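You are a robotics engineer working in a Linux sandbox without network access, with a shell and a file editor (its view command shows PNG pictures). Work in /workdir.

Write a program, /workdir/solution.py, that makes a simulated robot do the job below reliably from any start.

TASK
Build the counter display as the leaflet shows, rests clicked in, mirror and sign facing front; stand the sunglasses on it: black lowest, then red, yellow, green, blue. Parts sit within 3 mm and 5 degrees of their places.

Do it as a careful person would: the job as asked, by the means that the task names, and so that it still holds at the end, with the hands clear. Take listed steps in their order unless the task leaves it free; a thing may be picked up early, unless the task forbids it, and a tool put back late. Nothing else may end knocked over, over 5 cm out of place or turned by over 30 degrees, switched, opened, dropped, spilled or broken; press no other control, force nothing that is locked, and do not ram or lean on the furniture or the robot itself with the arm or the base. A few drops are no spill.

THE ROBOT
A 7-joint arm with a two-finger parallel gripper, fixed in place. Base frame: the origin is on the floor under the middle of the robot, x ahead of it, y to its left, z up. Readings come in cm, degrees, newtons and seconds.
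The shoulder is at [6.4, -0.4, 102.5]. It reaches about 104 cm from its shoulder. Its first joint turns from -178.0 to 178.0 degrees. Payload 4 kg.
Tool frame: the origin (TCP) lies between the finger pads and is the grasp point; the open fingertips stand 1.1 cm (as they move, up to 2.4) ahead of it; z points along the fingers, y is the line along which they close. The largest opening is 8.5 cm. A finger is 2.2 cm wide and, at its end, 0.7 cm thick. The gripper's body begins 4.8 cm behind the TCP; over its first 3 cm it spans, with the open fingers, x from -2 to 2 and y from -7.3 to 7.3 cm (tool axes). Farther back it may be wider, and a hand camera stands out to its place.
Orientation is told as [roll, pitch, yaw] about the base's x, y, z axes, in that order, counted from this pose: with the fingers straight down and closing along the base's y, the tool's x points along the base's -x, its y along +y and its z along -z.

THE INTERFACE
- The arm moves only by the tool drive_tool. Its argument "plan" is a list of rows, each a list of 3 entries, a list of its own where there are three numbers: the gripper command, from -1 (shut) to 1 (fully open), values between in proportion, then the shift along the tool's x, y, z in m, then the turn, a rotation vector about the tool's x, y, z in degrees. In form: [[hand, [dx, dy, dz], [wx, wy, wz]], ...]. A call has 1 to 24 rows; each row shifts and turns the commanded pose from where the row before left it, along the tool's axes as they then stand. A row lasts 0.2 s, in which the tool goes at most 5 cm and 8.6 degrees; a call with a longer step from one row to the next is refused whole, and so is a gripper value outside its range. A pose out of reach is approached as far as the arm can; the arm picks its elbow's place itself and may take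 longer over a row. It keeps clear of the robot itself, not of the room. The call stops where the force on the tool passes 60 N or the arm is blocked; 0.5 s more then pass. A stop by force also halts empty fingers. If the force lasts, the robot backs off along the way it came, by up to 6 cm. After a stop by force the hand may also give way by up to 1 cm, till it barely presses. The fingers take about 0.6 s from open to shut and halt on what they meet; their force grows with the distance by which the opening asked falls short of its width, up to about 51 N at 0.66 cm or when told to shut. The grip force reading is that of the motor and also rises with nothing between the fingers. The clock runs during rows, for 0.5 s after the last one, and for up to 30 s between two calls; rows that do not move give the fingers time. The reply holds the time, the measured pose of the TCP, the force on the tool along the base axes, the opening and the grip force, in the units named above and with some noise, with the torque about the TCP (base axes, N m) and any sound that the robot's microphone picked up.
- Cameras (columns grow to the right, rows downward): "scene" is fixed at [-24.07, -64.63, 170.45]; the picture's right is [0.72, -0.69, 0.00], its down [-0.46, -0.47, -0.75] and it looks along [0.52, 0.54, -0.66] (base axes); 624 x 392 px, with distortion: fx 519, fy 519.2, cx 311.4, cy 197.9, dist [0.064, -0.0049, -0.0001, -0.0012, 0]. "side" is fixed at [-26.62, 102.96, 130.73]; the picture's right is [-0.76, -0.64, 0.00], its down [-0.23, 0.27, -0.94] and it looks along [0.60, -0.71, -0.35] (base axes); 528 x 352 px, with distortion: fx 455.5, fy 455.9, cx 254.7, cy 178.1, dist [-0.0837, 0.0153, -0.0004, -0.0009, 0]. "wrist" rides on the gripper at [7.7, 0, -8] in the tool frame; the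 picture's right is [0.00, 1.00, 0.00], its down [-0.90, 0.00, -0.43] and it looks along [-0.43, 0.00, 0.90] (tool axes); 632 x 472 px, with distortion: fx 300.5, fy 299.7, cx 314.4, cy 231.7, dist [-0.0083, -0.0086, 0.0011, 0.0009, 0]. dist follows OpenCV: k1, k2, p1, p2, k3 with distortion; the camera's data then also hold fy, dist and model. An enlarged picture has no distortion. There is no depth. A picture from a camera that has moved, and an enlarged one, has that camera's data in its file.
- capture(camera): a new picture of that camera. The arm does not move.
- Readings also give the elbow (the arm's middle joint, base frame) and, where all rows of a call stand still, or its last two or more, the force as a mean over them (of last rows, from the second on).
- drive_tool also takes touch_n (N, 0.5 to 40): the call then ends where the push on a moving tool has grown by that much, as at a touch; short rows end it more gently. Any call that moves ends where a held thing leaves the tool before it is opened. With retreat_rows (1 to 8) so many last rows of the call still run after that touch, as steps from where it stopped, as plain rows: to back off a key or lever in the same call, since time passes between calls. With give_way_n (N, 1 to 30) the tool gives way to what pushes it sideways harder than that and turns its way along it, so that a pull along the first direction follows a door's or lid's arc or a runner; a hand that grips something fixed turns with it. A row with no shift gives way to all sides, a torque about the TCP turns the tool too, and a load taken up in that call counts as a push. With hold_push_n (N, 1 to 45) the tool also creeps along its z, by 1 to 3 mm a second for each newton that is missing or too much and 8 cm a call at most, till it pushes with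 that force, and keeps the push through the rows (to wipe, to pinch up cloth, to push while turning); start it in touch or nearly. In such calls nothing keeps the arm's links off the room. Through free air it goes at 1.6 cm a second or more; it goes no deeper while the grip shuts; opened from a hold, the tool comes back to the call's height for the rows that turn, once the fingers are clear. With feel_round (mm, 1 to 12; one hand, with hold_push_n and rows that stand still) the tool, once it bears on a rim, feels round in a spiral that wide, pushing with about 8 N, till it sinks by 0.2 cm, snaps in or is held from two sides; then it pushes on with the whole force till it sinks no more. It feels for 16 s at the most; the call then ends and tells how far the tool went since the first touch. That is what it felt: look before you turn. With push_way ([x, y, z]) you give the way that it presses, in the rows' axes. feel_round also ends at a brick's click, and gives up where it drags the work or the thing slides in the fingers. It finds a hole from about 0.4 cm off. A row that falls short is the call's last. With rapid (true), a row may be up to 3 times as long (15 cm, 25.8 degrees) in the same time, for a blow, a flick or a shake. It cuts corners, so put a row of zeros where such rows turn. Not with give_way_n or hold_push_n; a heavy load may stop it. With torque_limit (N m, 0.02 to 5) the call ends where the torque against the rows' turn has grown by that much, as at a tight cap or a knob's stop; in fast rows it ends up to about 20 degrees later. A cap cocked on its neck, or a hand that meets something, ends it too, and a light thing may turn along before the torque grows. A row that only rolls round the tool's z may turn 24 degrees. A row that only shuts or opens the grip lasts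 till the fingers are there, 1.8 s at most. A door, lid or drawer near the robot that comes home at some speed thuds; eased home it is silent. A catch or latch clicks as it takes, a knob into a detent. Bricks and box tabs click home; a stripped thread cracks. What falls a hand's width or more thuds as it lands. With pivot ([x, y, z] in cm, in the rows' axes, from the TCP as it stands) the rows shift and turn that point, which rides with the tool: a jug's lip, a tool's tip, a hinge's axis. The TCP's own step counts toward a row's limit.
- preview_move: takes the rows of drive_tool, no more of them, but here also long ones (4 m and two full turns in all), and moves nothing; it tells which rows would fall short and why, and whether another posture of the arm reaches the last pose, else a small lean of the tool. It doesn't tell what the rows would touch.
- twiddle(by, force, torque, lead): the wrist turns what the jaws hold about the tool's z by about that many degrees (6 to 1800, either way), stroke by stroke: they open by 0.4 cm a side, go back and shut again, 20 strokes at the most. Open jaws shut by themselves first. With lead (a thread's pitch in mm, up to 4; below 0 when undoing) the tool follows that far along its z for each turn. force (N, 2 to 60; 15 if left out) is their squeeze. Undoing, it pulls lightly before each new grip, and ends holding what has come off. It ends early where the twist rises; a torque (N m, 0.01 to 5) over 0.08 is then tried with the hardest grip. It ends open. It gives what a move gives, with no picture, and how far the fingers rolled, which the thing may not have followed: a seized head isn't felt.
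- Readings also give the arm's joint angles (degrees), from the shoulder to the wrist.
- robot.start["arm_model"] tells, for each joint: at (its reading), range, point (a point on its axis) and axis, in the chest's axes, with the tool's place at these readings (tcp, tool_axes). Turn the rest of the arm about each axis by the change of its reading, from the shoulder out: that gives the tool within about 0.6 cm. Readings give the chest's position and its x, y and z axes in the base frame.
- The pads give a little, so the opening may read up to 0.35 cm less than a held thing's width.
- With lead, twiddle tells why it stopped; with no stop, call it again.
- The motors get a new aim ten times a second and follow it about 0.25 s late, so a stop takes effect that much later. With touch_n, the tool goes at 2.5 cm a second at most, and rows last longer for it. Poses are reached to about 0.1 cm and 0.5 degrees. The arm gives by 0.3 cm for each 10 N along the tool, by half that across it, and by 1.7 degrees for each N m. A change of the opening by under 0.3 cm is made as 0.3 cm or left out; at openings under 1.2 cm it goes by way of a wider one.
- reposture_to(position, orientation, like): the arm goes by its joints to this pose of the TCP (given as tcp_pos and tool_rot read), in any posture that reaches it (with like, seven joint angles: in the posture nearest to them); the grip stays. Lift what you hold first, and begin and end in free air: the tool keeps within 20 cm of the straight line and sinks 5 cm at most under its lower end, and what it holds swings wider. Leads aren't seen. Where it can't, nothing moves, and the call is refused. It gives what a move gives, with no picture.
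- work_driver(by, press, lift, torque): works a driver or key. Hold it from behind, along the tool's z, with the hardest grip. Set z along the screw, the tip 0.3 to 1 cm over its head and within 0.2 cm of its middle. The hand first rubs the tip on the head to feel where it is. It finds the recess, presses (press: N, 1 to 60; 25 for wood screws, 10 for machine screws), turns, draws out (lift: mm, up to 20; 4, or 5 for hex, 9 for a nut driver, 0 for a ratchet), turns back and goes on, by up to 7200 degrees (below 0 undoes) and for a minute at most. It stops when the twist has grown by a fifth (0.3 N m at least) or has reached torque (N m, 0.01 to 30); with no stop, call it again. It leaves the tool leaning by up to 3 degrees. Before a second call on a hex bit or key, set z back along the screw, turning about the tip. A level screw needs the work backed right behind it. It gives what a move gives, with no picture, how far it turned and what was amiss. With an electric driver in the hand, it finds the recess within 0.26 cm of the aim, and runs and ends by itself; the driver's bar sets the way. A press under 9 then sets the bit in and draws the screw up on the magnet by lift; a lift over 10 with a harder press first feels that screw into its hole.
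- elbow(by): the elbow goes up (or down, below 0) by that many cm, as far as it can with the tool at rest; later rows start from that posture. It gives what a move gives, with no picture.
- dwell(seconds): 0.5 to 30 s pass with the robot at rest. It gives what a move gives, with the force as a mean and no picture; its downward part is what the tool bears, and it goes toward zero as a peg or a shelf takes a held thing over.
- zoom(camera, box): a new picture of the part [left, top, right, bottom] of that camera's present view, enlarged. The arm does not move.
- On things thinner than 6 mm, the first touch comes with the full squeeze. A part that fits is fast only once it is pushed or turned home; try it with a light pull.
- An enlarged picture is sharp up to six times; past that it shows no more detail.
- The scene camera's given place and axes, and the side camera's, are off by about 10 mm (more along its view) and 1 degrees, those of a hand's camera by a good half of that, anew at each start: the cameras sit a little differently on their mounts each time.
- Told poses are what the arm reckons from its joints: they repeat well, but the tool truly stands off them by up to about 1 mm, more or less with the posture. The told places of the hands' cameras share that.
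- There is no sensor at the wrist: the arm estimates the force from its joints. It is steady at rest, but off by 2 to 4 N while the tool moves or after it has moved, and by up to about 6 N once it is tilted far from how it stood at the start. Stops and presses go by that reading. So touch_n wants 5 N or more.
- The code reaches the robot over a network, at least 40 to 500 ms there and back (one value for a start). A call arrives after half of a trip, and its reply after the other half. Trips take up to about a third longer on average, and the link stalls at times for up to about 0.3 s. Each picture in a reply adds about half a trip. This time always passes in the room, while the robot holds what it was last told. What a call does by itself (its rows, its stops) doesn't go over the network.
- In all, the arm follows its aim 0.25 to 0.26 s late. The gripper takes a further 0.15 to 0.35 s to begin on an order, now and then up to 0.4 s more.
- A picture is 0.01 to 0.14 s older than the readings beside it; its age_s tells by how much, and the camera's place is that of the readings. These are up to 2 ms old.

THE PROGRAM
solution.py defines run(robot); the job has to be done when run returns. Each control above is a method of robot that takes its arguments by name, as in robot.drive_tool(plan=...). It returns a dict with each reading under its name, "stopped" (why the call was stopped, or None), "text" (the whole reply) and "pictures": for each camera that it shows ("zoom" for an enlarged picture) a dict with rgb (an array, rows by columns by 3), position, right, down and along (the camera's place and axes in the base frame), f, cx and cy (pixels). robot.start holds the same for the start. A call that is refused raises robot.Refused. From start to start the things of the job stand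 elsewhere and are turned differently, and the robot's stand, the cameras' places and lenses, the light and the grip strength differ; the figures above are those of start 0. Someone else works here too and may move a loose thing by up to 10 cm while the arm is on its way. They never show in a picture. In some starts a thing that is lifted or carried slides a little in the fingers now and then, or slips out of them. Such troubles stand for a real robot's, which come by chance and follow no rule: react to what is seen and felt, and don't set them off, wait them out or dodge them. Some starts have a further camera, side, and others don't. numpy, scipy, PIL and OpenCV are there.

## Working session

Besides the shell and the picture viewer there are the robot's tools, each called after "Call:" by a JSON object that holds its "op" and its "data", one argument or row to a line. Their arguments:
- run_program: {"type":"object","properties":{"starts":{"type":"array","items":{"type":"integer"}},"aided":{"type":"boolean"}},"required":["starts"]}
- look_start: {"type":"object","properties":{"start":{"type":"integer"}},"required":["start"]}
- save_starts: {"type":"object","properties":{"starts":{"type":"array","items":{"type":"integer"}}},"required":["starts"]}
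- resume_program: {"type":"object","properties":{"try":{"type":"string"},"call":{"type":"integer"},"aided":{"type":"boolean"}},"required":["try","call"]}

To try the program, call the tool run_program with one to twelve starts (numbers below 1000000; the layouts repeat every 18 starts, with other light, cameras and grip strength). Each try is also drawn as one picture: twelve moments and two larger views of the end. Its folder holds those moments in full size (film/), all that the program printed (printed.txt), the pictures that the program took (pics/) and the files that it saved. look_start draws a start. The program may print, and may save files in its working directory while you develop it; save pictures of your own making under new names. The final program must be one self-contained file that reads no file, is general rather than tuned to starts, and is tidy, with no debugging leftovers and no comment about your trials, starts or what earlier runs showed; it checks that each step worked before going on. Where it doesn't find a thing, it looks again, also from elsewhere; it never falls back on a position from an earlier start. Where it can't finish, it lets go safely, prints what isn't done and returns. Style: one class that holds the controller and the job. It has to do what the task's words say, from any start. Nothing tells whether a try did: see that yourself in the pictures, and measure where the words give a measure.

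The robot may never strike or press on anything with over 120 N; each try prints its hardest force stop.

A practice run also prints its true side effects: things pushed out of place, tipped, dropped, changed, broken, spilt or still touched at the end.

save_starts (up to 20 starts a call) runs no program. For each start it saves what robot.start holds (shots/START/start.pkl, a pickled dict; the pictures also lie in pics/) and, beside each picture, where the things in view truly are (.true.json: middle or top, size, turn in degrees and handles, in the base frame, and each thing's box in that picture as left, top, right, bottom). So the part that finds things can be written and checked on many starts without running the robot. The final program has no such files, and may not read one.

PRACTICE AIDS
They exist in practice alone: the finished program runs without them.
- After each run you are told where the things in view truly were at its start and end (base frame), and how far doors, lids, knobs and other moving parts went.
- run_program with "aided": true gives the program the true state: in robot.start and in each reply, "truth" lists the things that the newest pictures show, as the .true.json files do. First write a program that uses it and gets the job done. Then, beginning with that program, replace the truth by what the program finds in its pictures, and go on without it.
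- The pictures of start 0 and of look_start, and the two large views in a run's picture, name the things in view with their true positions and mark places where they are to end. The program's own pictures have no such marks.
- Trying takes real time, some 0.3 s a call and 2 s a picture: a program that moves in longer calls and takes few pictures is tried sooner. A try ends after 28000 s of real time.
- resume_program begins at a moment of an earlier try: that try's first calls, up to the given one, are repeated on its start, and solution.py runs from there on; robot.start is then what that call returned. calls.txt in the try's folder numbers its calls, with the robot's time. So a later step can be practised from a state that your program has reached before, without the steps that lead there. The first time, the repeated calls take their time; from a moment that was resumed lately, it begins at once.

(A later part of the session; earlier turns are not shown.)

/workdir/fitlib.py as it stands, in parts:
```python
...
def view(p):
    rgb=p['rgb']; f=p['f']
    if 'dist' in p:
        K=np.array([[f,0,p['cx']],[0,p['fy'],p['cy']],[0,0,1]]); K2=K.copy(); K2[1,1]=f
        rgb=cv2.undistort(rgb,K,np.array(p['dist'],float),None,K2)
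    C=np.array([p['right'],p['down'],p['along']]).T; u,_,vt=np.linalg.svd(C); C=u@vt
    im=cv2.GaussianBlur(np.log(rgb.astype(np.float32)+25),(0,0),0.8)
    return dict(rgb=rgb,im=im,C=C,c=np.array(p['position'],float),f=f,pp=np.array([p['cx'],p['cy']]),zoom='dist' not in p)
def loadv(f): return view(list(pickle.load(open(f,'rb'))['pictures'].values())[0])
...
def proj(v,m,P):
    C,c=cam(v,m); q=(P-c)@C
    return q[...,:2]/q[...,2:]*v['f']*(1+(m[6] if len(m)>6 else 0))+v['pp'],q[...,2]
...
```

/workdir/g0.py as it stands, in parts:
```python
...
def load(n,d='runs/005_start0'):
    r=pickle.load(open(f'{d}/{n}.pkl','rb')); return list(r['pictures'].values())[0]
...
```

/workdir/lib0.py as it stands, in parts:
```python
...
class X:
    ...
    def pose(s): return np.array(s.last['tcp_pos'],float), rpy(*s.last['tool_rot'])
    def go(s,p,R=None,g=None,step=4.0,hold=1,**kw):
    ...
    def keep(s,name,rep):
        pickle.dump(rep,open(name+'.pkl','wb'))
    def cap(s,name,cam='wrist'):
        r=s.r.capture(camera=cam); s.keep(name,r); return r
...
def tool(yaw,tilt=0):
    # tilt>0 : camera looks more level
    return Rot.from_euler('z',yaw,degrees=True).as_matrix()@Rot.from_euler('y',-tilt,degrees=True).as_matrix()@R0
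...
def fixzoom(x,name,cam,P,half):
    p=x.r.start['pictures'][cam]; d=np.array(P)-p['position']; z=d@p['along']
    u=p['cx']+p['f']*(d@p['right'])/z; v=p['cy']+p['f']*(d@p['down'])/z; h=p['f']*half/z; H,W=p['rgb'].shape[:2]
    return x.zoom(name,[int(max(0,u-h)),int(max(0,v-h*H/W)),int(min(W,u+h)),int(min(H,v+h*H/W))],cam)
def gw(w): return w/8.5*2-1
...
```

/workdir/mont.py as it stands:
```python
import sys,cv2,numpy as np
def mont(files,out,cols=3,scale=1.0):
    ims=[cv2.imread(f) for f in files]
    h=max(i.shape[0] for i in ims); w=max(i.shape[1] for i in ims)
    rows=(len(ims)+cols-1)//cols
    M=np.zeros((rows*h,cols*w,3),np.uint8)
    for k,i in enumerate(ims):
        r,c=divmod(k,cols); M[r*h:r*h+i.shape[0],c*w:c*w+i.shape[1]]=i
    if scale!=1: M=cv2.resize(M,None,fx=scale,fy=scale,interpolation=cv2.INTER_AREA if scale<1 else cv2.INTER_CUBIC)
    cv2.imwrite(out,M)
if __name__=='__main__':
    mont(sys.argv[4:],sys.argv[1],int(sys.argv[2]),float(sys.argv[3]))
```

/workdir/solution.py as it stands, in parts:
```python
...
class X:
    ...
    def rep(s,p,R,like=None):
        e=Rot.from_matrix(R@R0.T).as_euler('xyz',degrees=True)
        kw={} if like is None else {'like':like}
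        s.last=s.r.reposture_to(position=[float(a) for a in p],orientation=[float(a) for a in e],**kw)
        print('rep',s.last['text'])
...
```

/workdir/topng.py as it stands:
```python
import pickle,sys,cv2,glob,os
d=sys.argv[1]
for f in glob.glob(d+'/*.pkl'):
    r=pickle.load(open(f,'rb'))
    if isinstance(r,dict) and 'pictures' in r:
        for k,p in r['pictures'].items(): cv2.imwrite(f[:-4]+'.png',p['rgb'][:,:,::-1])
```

View /workdir/v/a.png

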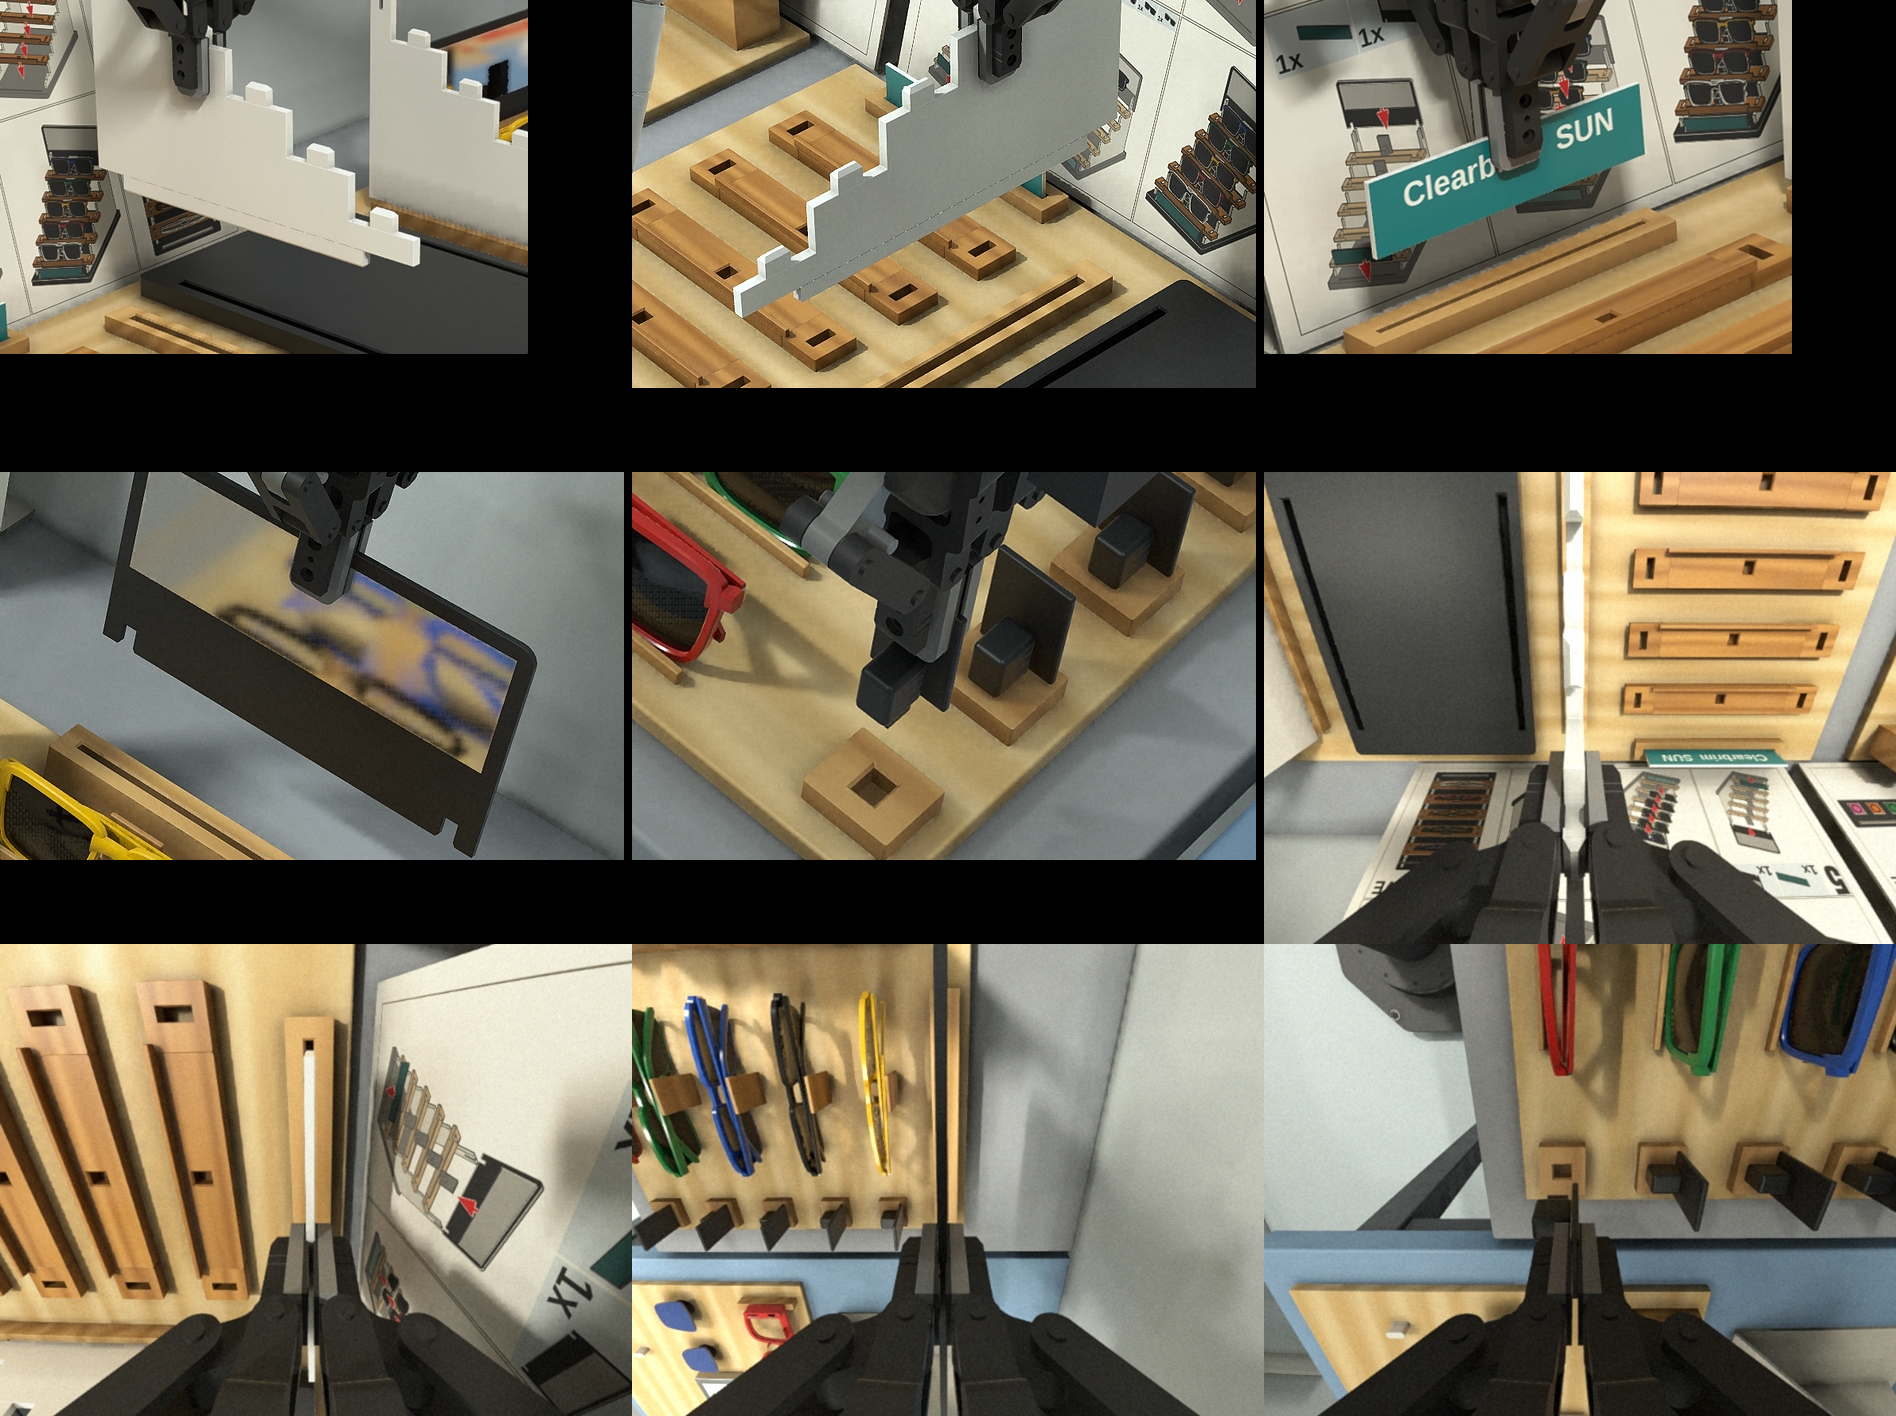

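```bash
cd /workdir; grep STOP runs/007_start0/printed.txt
cat lib0.py > solution.py; cat >> solution.py <<'E'
def run(robot):
    x=X(robot)
    c=robot.start['pictures']['side']['position']
    P=np.array([42.,25,112]); d=P-c; az=np.degrees(np.arctan2(d[1],d[0]))
    for nm,yaw,g in(('front_open',az,1),('front_3',az,gw(3)),('front_shut',az,-1),('side_shut',az-90,-1)):
        x.go(P,tool(yaw),g=g,hold=3)
        r=fixzoom(x,nm,'side',P+[0,0,12],24); r['tool']=x.pose(); x.keep(nm,r)
    x.go([42,25,112],tool(-90),g=1)
    x.go([55,25,104],tool(-90)); x.cap('l0')
    x.go([55,-5,104],tool(-90)); x.cap('l1')
    x.go([55,45,100],tool(-90)); x.cap('l2')
    print(robot.preview_move(plan=[[1,[0,.2,0],[0,0,0]]])['text'])
E
```

```text
STOP stopped in row 8: the force on the tool changed by as much as was asked; the commanded pose now lies on the row's line, as far along as the tool got
```

Call:
{"op": "run_program", "data": {
  "starts": [0]
}}

```text
start 0: the program ran to its end; ended at 20 s after 16 calls; force stops 0; side effects: none; picture: runs/008_start0/film.png
truly, at the start (base frame, cm): stepped side middle [50.1, 21.2, 84.3], turned -90.0 degrees; stepped side middle [50.1, -6.2, 84.3], turned -90.0 degrees; display shelf middle [34.8, 35.5, 75.6], turned -90.0 degrees; black display sunglasses middle [53.1, -17.7, 77.3], turned -90.0 degrees; display shelf middle [40.8, 35.5, 75.6], turned -90.0 degrees; red display sunglasses middle [35.1, -17.7, 77.3], turned -90.0 degrees; display shelf middle [46.8, 35.5, 75.6], turned -90.0 degrees; yellow display sunglasses middle [59.1, -17.7, 77.3], turned -90.0 degrees; display shelf middle [52.8, 35.5, 75.6], turned -90.0 degrees; green display sunglasses middle [41.1, -17.7, 77.3], turned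 -90.0 degrees; display shelf middle [58.8, 35.5, 75.6], turned -90.0 degrees; blue display sunglasses middle [47.1, -17.7, 77.3], turned -90.0 degrees; display mirror middle [64.8, -21.0, 80.5], turned -90.0 degrees; name sign middle [64.8, 35.5, 76.7], turned -90.0 degrees; nose rest middle [35.3, -30.5, 77.6], turned -90.0 degrees; nose rest middle [41.3, -30.5, 77.6], turned -90.0 degrees
truly, at the end (base frame, cm): stepped side middle [50.1, 21.2, 84.3], turned -90.0 degrees; stepped side middle [50.1, -6.2, 84.3], turned -90.0 degrees; display shelf middle [34.8, 35.5, 75.6], turned -90.0 degrees; black display sunglasses middle [53.1, -17.7, 77.3], turned -90.0 degrees; display shelf middle [40.8, 35.5, 75.6], turned -90.0 degrees; red display sunglasses middle [35.1, -17.7, 77.3], turned -90.0 degrees; display shelf middle [46.8, 35.5, 75.6], turned -90.0 degrees; yellow display sunglasses middle [59.1, -17.7, 77.3], turned -90.0 degrees; display shelf middle [52.8, 35.5, 75.6], turned -90.0 degrees; green display sunglasses middle [41.1, -17.7, 77.3], turned -90.0 degrees; display shelf middle [58.8, 35.5, 75.6], turned -90.0 degrees; blue display sunglasses middle [47.1, -17.7, 77.3], turned -90.0 degrees; display mirror middle [64.8, -21.0, 80.5], turned -90.0 degrees; name sign middle [64.8, 35.5, 76.7], turned -90.0 degrees; nose rest middle [35.3, -30.5, 77.6], turned -90.0 degrees; nose rest middle [41.3, -30.5, 77.6], turned -90.0 degrees
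go [ 42.  25. 112.] -> [41.98, 24.93, 111.99] [0.3, 0.1, -48.8] F [0.4, 1.2, -0.6] w 8.53 t 2.6 [] [41.1, 16.7, 9.5, 73.1, -2.8, 90.1, 99.3]
go [ 42.  25. 112.] -> [42.02, 24.98, 112.01] [-0.1, 0.0, -48.7] F [0.2, -0.5, -0.3] w 2.99 t 4.0 [] [41.1, 17.1, 9.5, 72.5, -2.8, 90.7, 99.3]
go [ 42.  25. 112.] -> [41.93, 25.06, 112.03] [-0.1, 0.0, -48.7] F [0.3, -1.2, -0.5] w 0.0 t 5.5 [] [41.2, 17.1, 9.5, 72.5, -2.8, 90.7, 99.1]
go [ 42.  25. 112.] -> [42.06, 25.02, 112.0] [0.0, 0.0, -138.3] F [0.9, 0.2, 0.6] w 0.0 t 9.2 [] [51.1, 17.6, 24.4, 73.0, -7.2, 90.9, 13.8]
go [ 42.  25. 112.] -> [42.04, 24.92, 111.98] [0.2, 0.1, -90.2] F [0.5, 0.4, 0.1] w 8.53 t 11.5 [] [46.5, 17.0, 17.4, 73.2, -5.0, 90.4, 59.9]
go [ 55.  25. 104.] -> [54.96, 25.01, 103.89] [-0.1, -0.2, -90.2] F [0.0, -0.4, 1.0] w 8.53 t 13.1 [] [36.3, 34.6, 18.6, 60.6, -10.3, 86.4, 69.7]
go [ 55.  -5. 104.] -> [55.1, -5.02, 104.08] [0.1, -0.1, -89.7] F [0.5, 1.5, 0.5] w 8.53 t 15.6 [] [7.0, 26.2, 21.3, 74.6, -9.3, 80.7, 104.0]
go [ 55.  45. 100.] -> [54.99, 45.03, 100.09] [-0.1, 0.2, -89.9] F [0.3, 0.2, 0.1] w 8.53 t 19.3 [] [44.9, 57.9, 14.9, 20.8, -13.1, 101.8, 50.5]
would fall short: row 1 (row 1: joint 4 at its end (1 is at the shoulder); short by 18.3 cm and 0.0 degrees; no clear posture reaches the last pose from here)
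```

```bash
cd /workdir; cat > sil.py <<'E'
from fitlib import *
out=[]
for n,ax in(('front_open',1),('front_3',1),('front_shut',1),('side_shut',0)):
    r=pickle.load(open(f'runs/008_start0/{n}.pkl','rb')); v=view(r['pictures']['zoom']); p,R=r['tool']
    s=24; a=np.arange(-11*s,11*s)/s; b=np.arange(-30*s,5*s)/s
    A,B=np.meshgrid(a,b); P=p+A[...,None]*R[:,ax]+B[...,None]*R[:,2]
    uv,_=proj(v,np.zeros(6),P); uv=uv.astype(np.float32)
    im=cv2.remap(v['rgb'][:,:,::-1].copy(),uv[...,0],uv[...,1],cv2.INTER_CUBIC)
    im=(255*(im/255.)**.7).astype(np.uint8)
    for k in range(-10,11,2): cv2.line(im,((k+11)*s,0),((k+11)*s,2000),(0,0,255) if k==0 else (255,150,0),1)
    for k in range(-30,5,2):
        cv2.line(im,(0,(k+30)*s),(2000,(k+30)*s),(0,0,255) if k==0 else (255,150,0),1); cv2.putText(im,str(k),(2,(k+30)*s-2),0,.4,(0,0,0))
    out.append(im)
cv2.imwrite('v/a.png',np.hstack(out))
# leaflet plane by photo-consistency
m=np.array([.066,-.153,.571,.05,.311,.204])
V=[loadv('runs/003_start0/top.pkl'),loadv('runs/003_start0/leaf.pkl'),loadv('runs/004_start0/leaf.pkl'),loadv('runs/008_start0/l0.pkl')]
def rect_(v,x0,sl,y0=2,y1=12,z0=78,z1=98):
    Y,Z=np.meshgrid(np.arange(y0,y1,.1),np.arange(z0,z1,.1)); P=np.stack([x0+sl*(Z-75),Y,Z],-1)
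    uv=proj(v,m,P)[0].astype(np.float32); g=cv2.remap(v['im'][...,1],uv[...,0],uv[...,1],cv2.INTER_LINEAR); g=g-cv2.GaussianBlur(g,(0,0),10); return g/g.std()
best=max(((rect_(V[0],x0,sl,5,13,78,92)*rect_(V[1],x0,sl,5,13,78,92)).mean()+(rect_(V[2],x0,sl,5,13,78,92)*rect_(V[1],x0,sl,5,13,78,92)).mean(),x0,sl) for x0 in np.arange(65,71,.2) for sl in np.arange(.1,.6,.02))
print(best)
Y,Z=np.meshgrid(np.arange(90,-10,-.125),np.arange(112,70,-.125)); P=np.stack([best[1]+best[2]*(Z-75),Y,Z],-1)
v=view(pickle.load(open('shots/0/start.pkl','rb'))['pictures']['scene']); ims=[]
for v,mm in((v,m*0),(V[2],m)):
    uv=proj(v,mm,P)[0].astype(np.float32); im=cv2.remap(v['rgb'][:,:,::-1].copy(),uv[...,0],uv[...,1],cv2.INTER_LINEAR)
    for y in range(90,-10,-10): cv2.putText(im,'|%d'%y,((90-y)*8,12),0,.4,(0,0,255))
    for z in range(110,70,-5): cv2.putText(im,'_%d'%z,(0,(112-z)*8),0,.4,(0,0,255))
    ims.append(im)
cv2.imwrite('v/b.png',np.hstack(ims))
E
python3 sil.py
```

```text
(np.float32(1.9357593), np.float64(67.60000000000004), np.float64(0.26))
```

View /workdir/v/a.png

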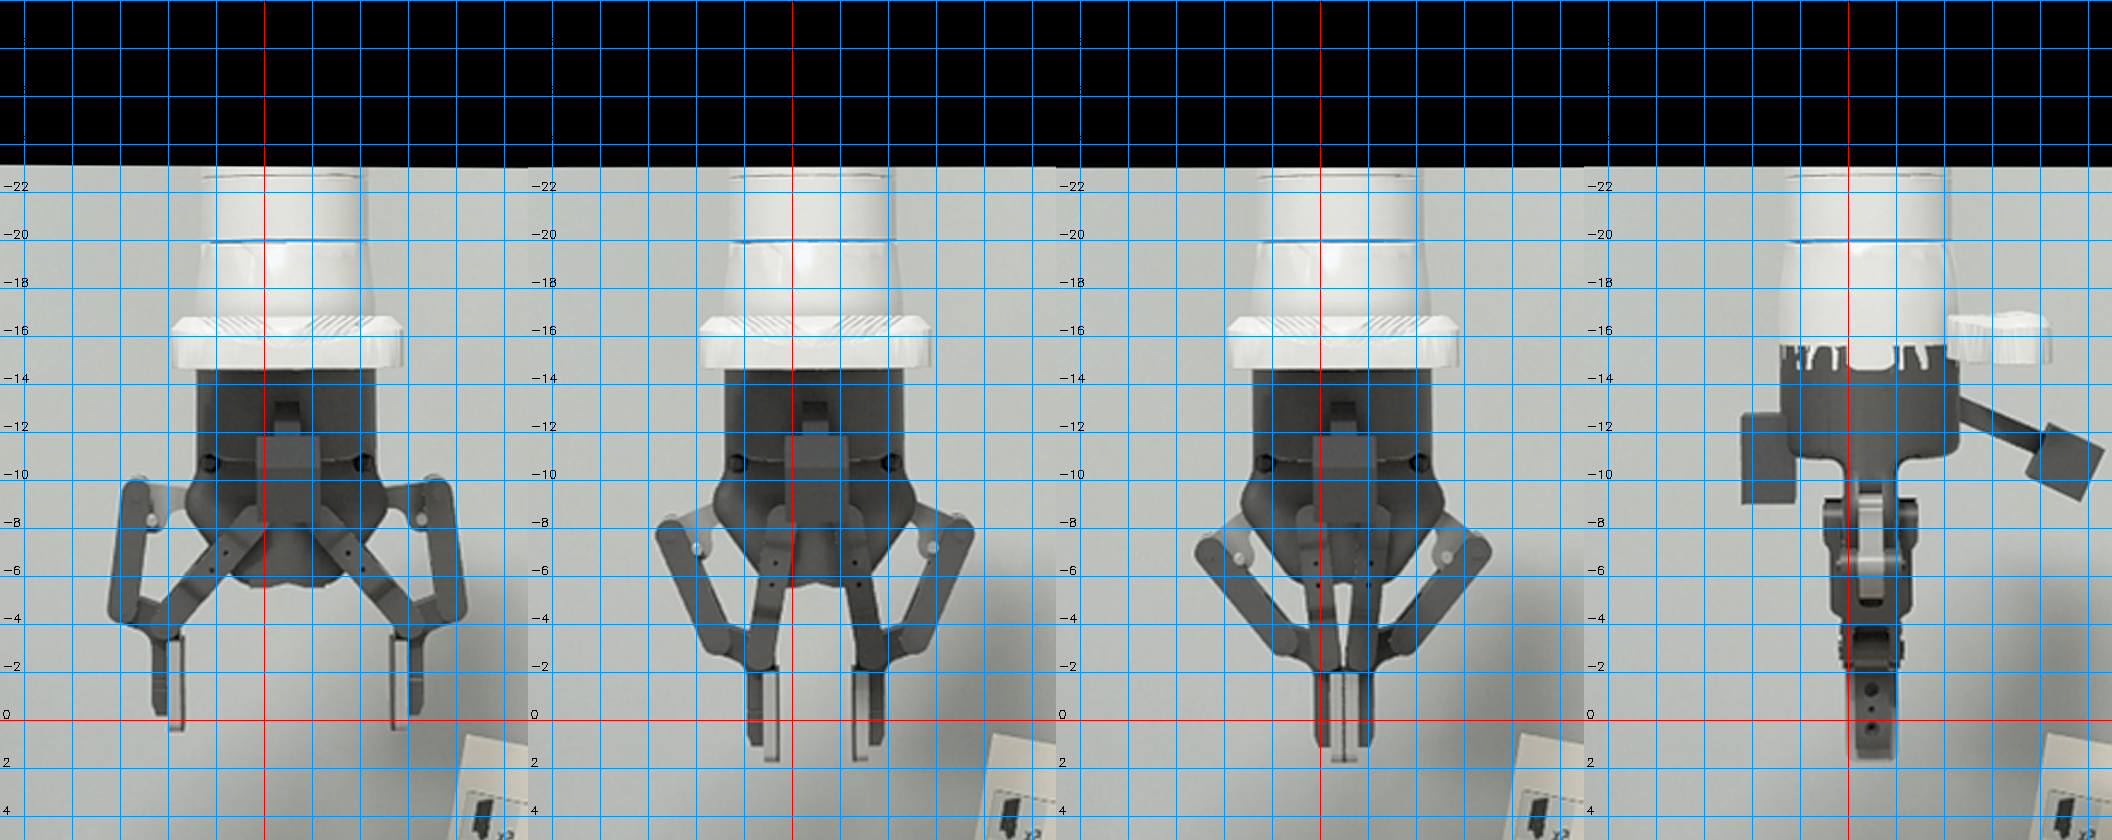

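View /workdir/v/b.png

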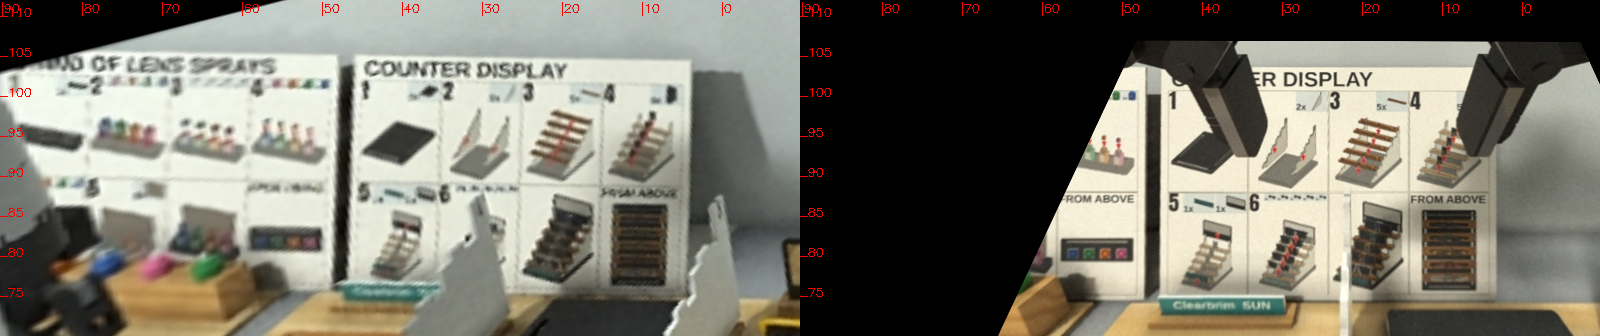

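```bash
cd /workdir
cat > lib1.py <<'E'
import numpy as np, pickle
from scipy.spatial.transform import Rotation as Rot
R0=np.diag([-1.,1,-1])
def rpy(r,p,y): return Rot.from_euler('xyz',[r,p,y],degrees=True).as_matrix()@R0
def rot(a,d): return Rot.from_euler(a,d,degrees=True).as_matrix()
def tool(yaw,phi=0,th=0): return rot('y',-phi)@rot('x',th)@rot('z',yaw)@R0
def gw(w): return max(-1,w/8.5*2-1)
STD=('t','tcp_pos','tool_rot','force','moment','width','grip_force','joint angles','elbow','chest position','chest axes',"joints allow a turn about the tool's z of",'mean force')
class X:
    def __init__(s,robot):
        s.r=robot; s.last=robot.start; s.g=gw(s.last['width']); s.p,s.R=s.pose()
    def pose(s): return np.array(s.last['tcp_pos'],float), rpy(*s.last['tool_rot'])
    def show(s,tag):
        r=s.last; print(tag,r['tcp_pos'],r['tool_rot'],'F',r['force'],'M',r['moment'],'w',r['width'],r['grip_force'],'q',[round(a) for a in r['joint angles']],[l for l in r['text'].split('\n') if l.split(':')[0] not in STD])
    def go(s,p,R=None,w=None,step=4.0,hold=1,tag=None,**kw):
        if w is not None: s.g=gw(w)
        p=np.array(p,float); p0,Ra=s.p,s.R
        if R is None: R=Ra
        rv=Rot.from_matrix(Ra.T@R).as_rotvec()
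        n=int(max(1,np.ceil(np.linalg.norm(p-p0)/step),np.ceil(np.degrees(np.linalg.norm(rv))/8)))
        rows=[]; Rc=Ra
        for i in range(n):
            rows.append([s.g,list(Rc.T@(p-p0)/n/100),list(np.degrees(rv)/n)])
            Rc=Rc@Rot.from_rotvec(rv/n).as_matrix()
        rows+= [[s.g,[0,0,0],[0,0,0]]]*hold
        s.p,s.R=p,R
        for i in range(0,len(rows),24):
            s.last=s.r.drive_tool(plan=rows[i:i+24],**kw)
            if s.last['stopped']:
                d=p-p0; s.p=p0+d*((s.pose()[0]-p0)@d)/max(d@d,1e-9); tag=tag or 'STOP'; break
        if np.linalg.norm(s.pose()[0]-s.p)>.25 and not tag: tag='OFF %s'%np.round(s.p,2)
        if tag: s.show(tag)
        return s.last
    def fine(s,p,R=None,**kw):
        s.go(p,R,**kw)
        for i in range(2):
            e=np.array(p)-s.pose()[0]
            if np.linalg.norm(e[:2])<.07: break
            s.go(s.p+e*[1,1,0])
    def by(s,d,**kw): return s.go(s.p+np.array(d,float),**kw)
    def grip(s,w,tag=None): s.go(s.p,w=w,hold=1,tag=tag)
    def keep(s,name,rep):
        rep['tool']=s.pose(); pickle.dump(rep,open(name+'.pkl','wb'))
    def cap(s,name,cam='wrist'):
        r=s.r.capture(camera=cam); s.keep(name,r); return r
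    def zoom(s,name,box,cam='wrist'):
        r=s.r.zoom(camera=cam,box=box); s.keep(name,r); return r
    def zoomat(s,name,P,half):
        p,R=s.pose(); C=R@np.array([[0,1,0],[-0.903,0,-0.43],[-0.43,0,0.903]]).T; c=p+R@np.array([7.7,0,-8])
        q=C.T@(np.array(P,float)-c); u=314.4+300.5*q[0]/q[2]; v=231.7+300.5*q[1]/q[2]; h=300.5*half/q[2]
        return s.zoom(name,[int(max(0,u-h)),int(max(0,v-h*.747)),int(min(632,u+h)),int(min(472,v+h*.747))])
    def fixzoom(s,name,cam,P,half):
        p=CAMS[cam]; d=np.array(P)-p[0]; z=d@p[3]
        u=p[5]+p[4]*(d@p[1])/z; v=p[6]+p[4]*(d@p[2])/z; h=p[4]*half/z; W,H=p[7:]
        return s.zoom(name,[int(max(0,u-h)),int(max(0,v-h*H/W)),int(min(W,u+h)),int(min(H,v+h*H/W))],cam)
CAMS={'scene':(np.array([-24.07,-64.63,170.45]),[0.7198,-0.6942,0.0],[-0.4577,-0.4746,-0.7519],[0.5219,0.5412,-0.6593],519,311.4,197.9,624,392),
 'side':(np.array([-26.62,102.96,130.73]),[-0.7643,-0.6449,0.0],[-0.2279,0.2701,-0.9355],[0.6033,-0.715,-0.3534],455.5,254.7,178.1,528,352)}
E
cat lib1.py > solution.py; cat >> solution.py <<'E'
def run(robot):
    x=X(robot)
    SX=51.28
    R=tool(0)
    for y0,y1 in((21.2,15.75),(-6.2,-0.75)):
        x.go([50,y0,104],R,w=3)
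        x.go([53.9,y0,94]); x.fine([53.9,y0,85.5],step=2); x.grip(0,'grip')
        x.by([0,0,2.5],step=1); x.fine([SX+3.8,y1,87.5],step=2)
        x.by([0,0,-2],step=.2,touch_n=8,tag='in')
        x.by([0,0,-.5],step=.1,touch_n=15,tag='press')
        x.grip(3,'rel'); x.by([0,0,18])
    R=tool(-90)
    x.go([48,7.5,106],R); x.cap('sides')
    for k in range(5):
        xs=34.8+6*k; xt=SX-10.6+4.8*k; zb=78.25+2.8*k
        x.go([xs,35.5,100],w=4.6); x.go([xs,35.5,82]); x.fine([xs,35.5,77.45],step=1.5); x.grip(0,'grip')
        x.go([xs,35.5,80],step=1.5);  x.go([xs-1,35.5,100]); x.go([xt,7.5,100])
        x.fine([xt,7.5,zb+1.3+2.5],step=3)
        if k in(0,4): x.cap('sh%d'%k)
        x.by([0,0,-1.6],step=.15,touch_n=8,tag='in %.2f'%(zb+2.5))
        x.by([0,0,-.4],step=.1,touch_n=12,tag='press')
        x.grip(4,'rel'); x.go([xt,7.5,102])
    x.go([48,7.5,110]); x.cap('shelves')
    x.fixzoom('sc','scene',[50,7.5,84],22)
E
```

```text
(no output)
```

Call:
{"op": "run_program", "data": {
  "starts": [0]
}}

```text
start 0: the program ran to its end; ended at 162 s after 97 calls; force stops 0; side effects: none; picture: runs/009_start0/film.png
truly, at the start (base frame, cm): stepped side middle [50.1, 21.2, 84.3], turned -90.0 degrees; stepped side middle [50.1, -6.2, 84.3], turned -90.0 degrees; display shelf middle [34.8, 35.5, 75.6], turned -90.0 degrees; black display sunglasses middle [53.1, -17.7, 77.3], turned -90.0 degrees; display shelf middle [40.8, 35.5, 75.6], turned -90.0 degrees; red display sunglasses middle [35.1, -17.7, 77.3], turned -90.0 degrees; display shelf middle [46.8, 35.5, 75.6], turned -90.0 degrees; yellow display sunglasses middle [59.1, -17.7, 77.3], turned -90.0 degrees; display shelf middle [52.8, 35.5, 75.6], turned -90.0 degrees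; green display sunglasses middle [41.1, -17.7, 77.3], turned -90.0 degrees; display shelf middle [58.8, 35.5, 75.6], turned -90.0 degrees; blue display sunglasses middle [47.1, -17.7, 77.3], turned -90.0 degrees; display mirror middle [64.8, -21.0, 80.5], turned -90.0 degrees; name sign middle [64.8, 35.5, 76.7], turned -90.0 degrees; nose rest middle [35.3, -30.5, 77.6], turned -90.0 degrees; nose rest middle [41.3, -30.5, 77.6], turned -90.0 degrees
truly, at the end (base frame, cm): stepped side middle [51.2, 15.7, 84.7], turned -90.0 degrees; stepped side middle [51.2, -0.7, 84.7], turned -90.0 degrees; display shelf middle [40.6, 7.5, 78.8], turned -90.0 degrees; black display sunglasses middle [53.2, -17.7, 77.3], turned -90.0 degrees; display shelf middle [45.4, 7.5, 81.6], turned -90.0 degrees; red display sunglasses middle [35.2, -17.7, 77.3], turned -90.0 degrees; display shelf middle [50.2, 7.5, 84.4], turned -90.0 degrees; yellow display sunglasses middle [59.2, -17.7, 77.3], turned -90.0 degrees; display shelf middle [55.0, 7.5, 87.2], turned -90.0 degrees; green display sunglasses middle [41.2, -17.7, 77.3], turned -90.0 degrees; display shelf middle [59.8, 7.5, 90.0], turned -90.0 degrees; blue display sunglasses middle [47.2, -17.7, 77.3], turned -90.0 degrees; display mirror middle [64.8, -21.0, 80.5], turned -90.0 degrees; name sign middle [64.8, 35.5, 76.7], turned -90.0 degrees; nose rest middle [35.3, -30.5, 77.6], turned -90.0 degrees; nose rest middle [41.3, -30.5, 77.6], turned -90.0 degrees
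-0.04] w 2.99 50.5 q [33, 47, -21, 95, 23, 42, 26] []
in 83.55 [45.42, 7.53, 83.39] [0.1, -0.1, -90.1] F [-0.1, 0.9, 2.8] M [-0.02, -0.09, 0.06] w 2.99 51.0 q [-3, 31, -19, 112, 16, 39, 64] ["stopped in row 12: the force on the tool changed by as much as was asked; the commanded pose now lies on the row's line, as far along as the tool got"]
press [45.43, 7.53, 83.39] [0.1, -0.1, -90.1] F [-3.1, 0.1, 13.5] M [-0.01, -0.15, 0.23] w 2.99 51.0 q [-3, 31, -19, 112, 16, 39, 64] []
rel [45.42, 7.54, 83.39] [0.1, -0.1, -90.0] F [0.5, 0.8, 2.0] M [0.0, -0.07, 0.1] w 4.0 0.0 q [-3, 31, -19, 112, 16, 39, 64] []
grip [46.74, 35.51, 77.4] [0.1, 0.0, -90.0] F [0.4, 0.3, 1.5] M [0.01, -0.03, 0.05] w 2.99 50.4 q [30, 51, -20, 85, 21, 48, 33] []
in 86.35 [50.23, 7.5, 86.17] [0.1, -0.1, -90.1] F [-1.0, -0.5, 6.7] M [0.07, 0.05, 0.07] w 2.99 50.6 q [-4, 33, -21, 101, 15, 48, 67] []
press [50.23, 7.5, 86.17] [0.1, -0.1, -90.1] F [-3.7, -0.9, 14.7] M [-0.01, -0.01, 0.07] w 2.99 50.5 q [-4, 33, -21, 101, 15, 48, 67] []
rel [50.23, 7.5, 86.17] [0.1, -0.1, -90.0] F [0.3, -0.1, 1.8] M [0.06, -0.15, 0.09] w 4.0 0.1 q [-4, 33, -21, 101, 15, 48, 67] []
grip [52.85, 35.39, 77.37] [0.0, 0.0, -90.0] F [-0.7, 0.5, 1.8] M [0.03, -0.29, 0.06] w 2.99 50.9 q [27, 56, -20, 74, 20, 54, 40] []
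in 89.15 [55.02, 7.48, 88.97] [0.0, 0.0, -90.0] F [-0.3, 0.0, 1.2] M [0.14, -0.08, 0.14] w 2.99 51.1 q [-5, 36, -21, 89, 15, 58, 69] ["stopped in row 12: the force on the tool changed by as much as was asked; the commanded pose now lies on the row's line, as far along as the tool got"]
press [55.02, 7.49, 88.97] [0.0, 0.0, -90.0] F [-1.6, -0.4, 8.2] M [0.15, 0.03, 0.09] w 2.99 51.2 q [-5, 36, -21, 89, 15, 58, 69] []
rel [55.01, 7.49, 88.97] [0.0, 0.0, -90.0] F [0.2, 0.1, 1.1] M [0.06, -0.12, 0.14] w 4.03 0.0 q [-5, 36, -21, 89, 15, 58, 69] []
grip [58.8, 35.55, 77.46] [0.0, 0.0, -90.0] F [0.6, -0.3, 0.7] M [-0.1, -0.04, 0.0] w 2.99 50.8 q [26, 61, -18, 59, 18, 62, 46] []
in 91.95 [59.8, 7.47, 91.83] [0.0, 0.0, -90.0] F [0.7, 0.8, 2.3] M [-0.11, 0.01, 0.1] w 2.99 50.7 q [-3, 40, -20, 76, 14, 67, 72] ["stopped in row 12: the force on the tool changed by as much as was asked; the commanded pose now lies on the row's line, as far along as the tool got"]
press [59.81, 7.5, 91.83] [0.0, 0.0, -90.0] F [-0.4, 0.5, 8.6] M [-0.09, 0.14, 0.11] w 2.99 50.6 q [-3, 40, -20, 76, 14, 67, 72] []
rel [59.8, 7.49, 91.83] [0.0, 0.0, -90.0] F [1.1, 0.7, 2.0] M [-0.12, 0.02, 0.14] w 4.0 0.1 q [-3, 40, -20, 76, 14, 67, 72] []
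```

```bash
cd /workdir; d=runs/009_start0; cut -c1-150 $d/printed.txt | head -13; tail -3 $d/calls.txt; python3 topng.py $d; python3 mont.py v/a.png 3 1 $d/{sides,sh0,sh4,shelves,sc}.png
```

```text
grip [53.93, 21.19, 85.51] [0.2, -0.1, 0.0] F [-1.5, 1.0, 1.6] M [0.16, -0.63, -0.15] w 0.61 50.0 q [26, 40, 4, 86, -3, 54, 159] []
in [55.0, 15.76, 86.68] [0.0, 0.1, 0.0] F [0.2, -0.9, -0.3] M [0.08, 0.11, 0.01] w 0.61 49.7 q [20, 38, 4, 87, -3, 55, 165] ["stopped in row 6: the fo
press [55.06, 15.77, 86.22] [0.0, 0.4, 0.0] F [-2.1, -1.0, 0.9] M [0.16, 0.07, -0.01] w 0.61 50.1 q [18, 38, 0, 87, 0, 55, 163] []
rel [55.14, 15.77, 86.23] [0.0, 0.0, -0.1] F [1.5, -0.1, 0.6] M [0.08, -0.02, 0.05] w 2.99 0.0 q [18, 38, 0, 88, 0, 54, 162] []
grip [53.9, -6.23, 85.54] [0.0, 0.0, -0.1] F [-0.2, 0.0, 1.5] M [0.11, -0.34, 0.04] w 0.61 50.4 q [-29, 40, -35, 94, 27, 54, 164] []
in [55.05, -0.81, 86.83] [0.0, 0.0, -0.1] F [-0.1, 0.2, -0.2] M [0.01, -0.09, 0.07] w 0.61 50.3 q [-22, 40, -35, 92, 26, 57, 159] ["stopped in row 6: 
press [55.01, -0.79, 86.78] [0.1, -0.1, -0.2] F [-3.9, 1.0, 7.8] M [0.06, -0.07, 0.05] w 0.61 49.5 q [-23, 40, -35, 92, 26, 56, 159] []
rel [55.01, -0.77, 86.78] [0.0, -0.1, -0.1] F [0.5, -0.1, 0.1] M [0.01, -0.11, 0.08] w 2.99 0.0 q [-22, 40, -35, 92, 26, 56, 159] []
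grip [34.82, 35.46, 77.41] [0.0, -0.1, -90.0] F [0.2, 0.5, 1.7] M [0.08, -0.18, 0.03] w 2.99 51.2 q [37, 44, -21, 103, 24, 38, 18] []
in 80.75 [40.62, 7.45, 80.59] [0.0, -0.1, -90.1] F [-0.4, 0.3, 7.1] M [-0.13, 0.01, 0.11] w 2.99 50.5 q [0, 30, -16, 122, 16, 30, 62] []
press [40.62, 7.45, 80.59] [0.0, -0.1, -90.0] F [0.3, 0.7, 1.6] M [-0.09, -0.14, 0.11] w 2.99 50.7 q [0, 30, -16, 122, 16, 29, 62] ["stopped in row 6:
rel [40.62, 7.45, 80.59] [0.0, -0.1, -90.1] F [0.3, 0.7, 1.4] M [-0.05, -0.12, 0.08] w 4.0 0.0 q [0, 30, -16, 122, 16, 29, 62] []
grip [40.8, 35.54, 77.39] [0.1, -0.1, -90.0] F [0.2, 0.0, 1.3] M [-0.01, -0.04, -0.04] w 2.99 50.5 q [33, 47, -21, 95, 23, 42, 26] []
95 161.8 s drive_tool
96 161.9 s capture
97 162.0 s zoom
```

View /workdir/v/a.png

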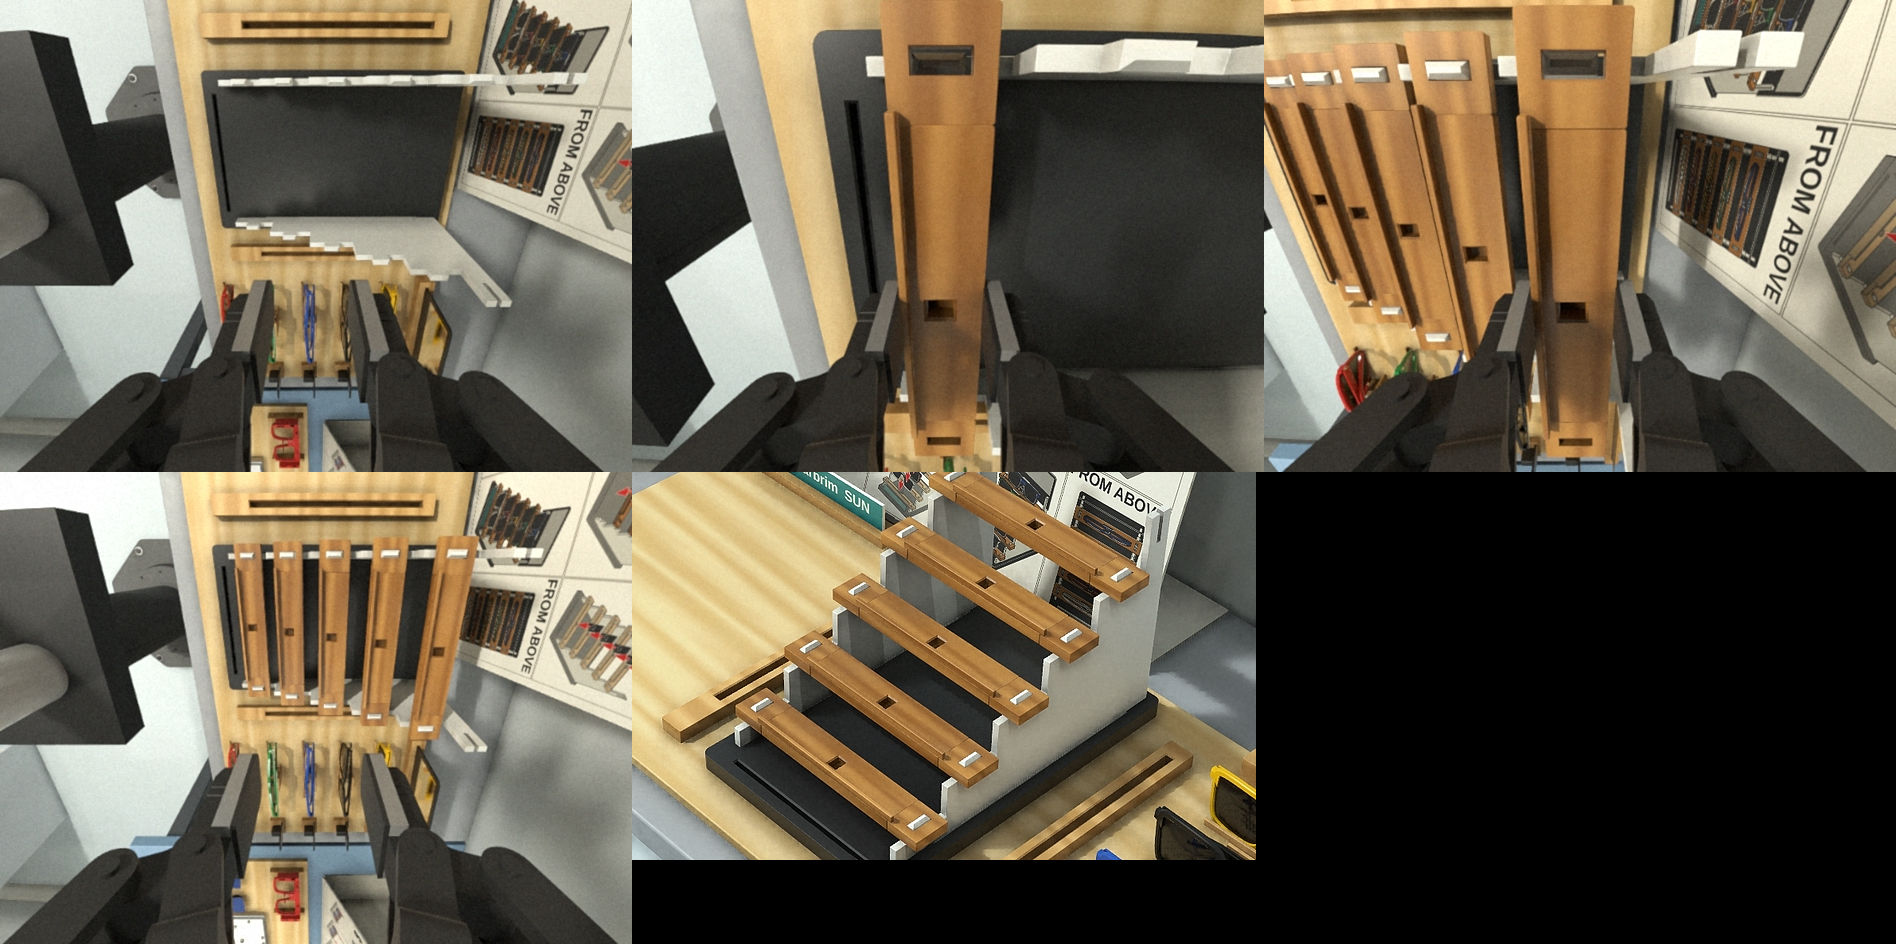

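```bash
cd /workdir
cat lib1.py > solution.py; cat >> solution.py <<'E'
def present(x,name,views,dz,half):
    c=CAMS['side'][0]; P=np.array([35.,30,125]); d=P-c; az=np.degrees(np.arctan2(d[1],d[0]))
    for i,a in enumerate(views):
        x.go(P,tool(az+a),hold=3); x.fixzoom('%s%d'%(name,i),'side',P-[0,0,dz],half)
def run(robot):
    x=X(robot)
    R=tool(-90)
    for k in range(5):
        xs=36.15+6*k; xt=40.5+4.8*k+.9; zt=79.0+2.8*k
        x.go([xs,-30.5,104],R,w=1.6); x.go([xs,-30.5,85]); x.fine([xs,-30.5,80.4],step=1.5); x.grip(0,'grip')
        x.by([0,0,3],step=1.5); x.go([xs,-30.5,104])
        if k==0: present(x,'rest',[0,-90],4,10)
        x.go([xt,7.5,104],R)
        x.fine([xt,7.5,zt+4.5+1.2],step=3)
        x.by([0,0,-1.4],step=.15,touch_n=8,tag='in %.2f'%(zt+4.5))
        x.by([0,0,-1.5],step=.15,touch_n=35,tag='press')
        x.grip(1.6,'rel'); x.go([xt,7.5,104])
    x.go([48,7.5,110]); x.cap('rests')
    x.fixzoom('sc','scene',[50,7.5,84],22)
E
```

```text
(no output)
```

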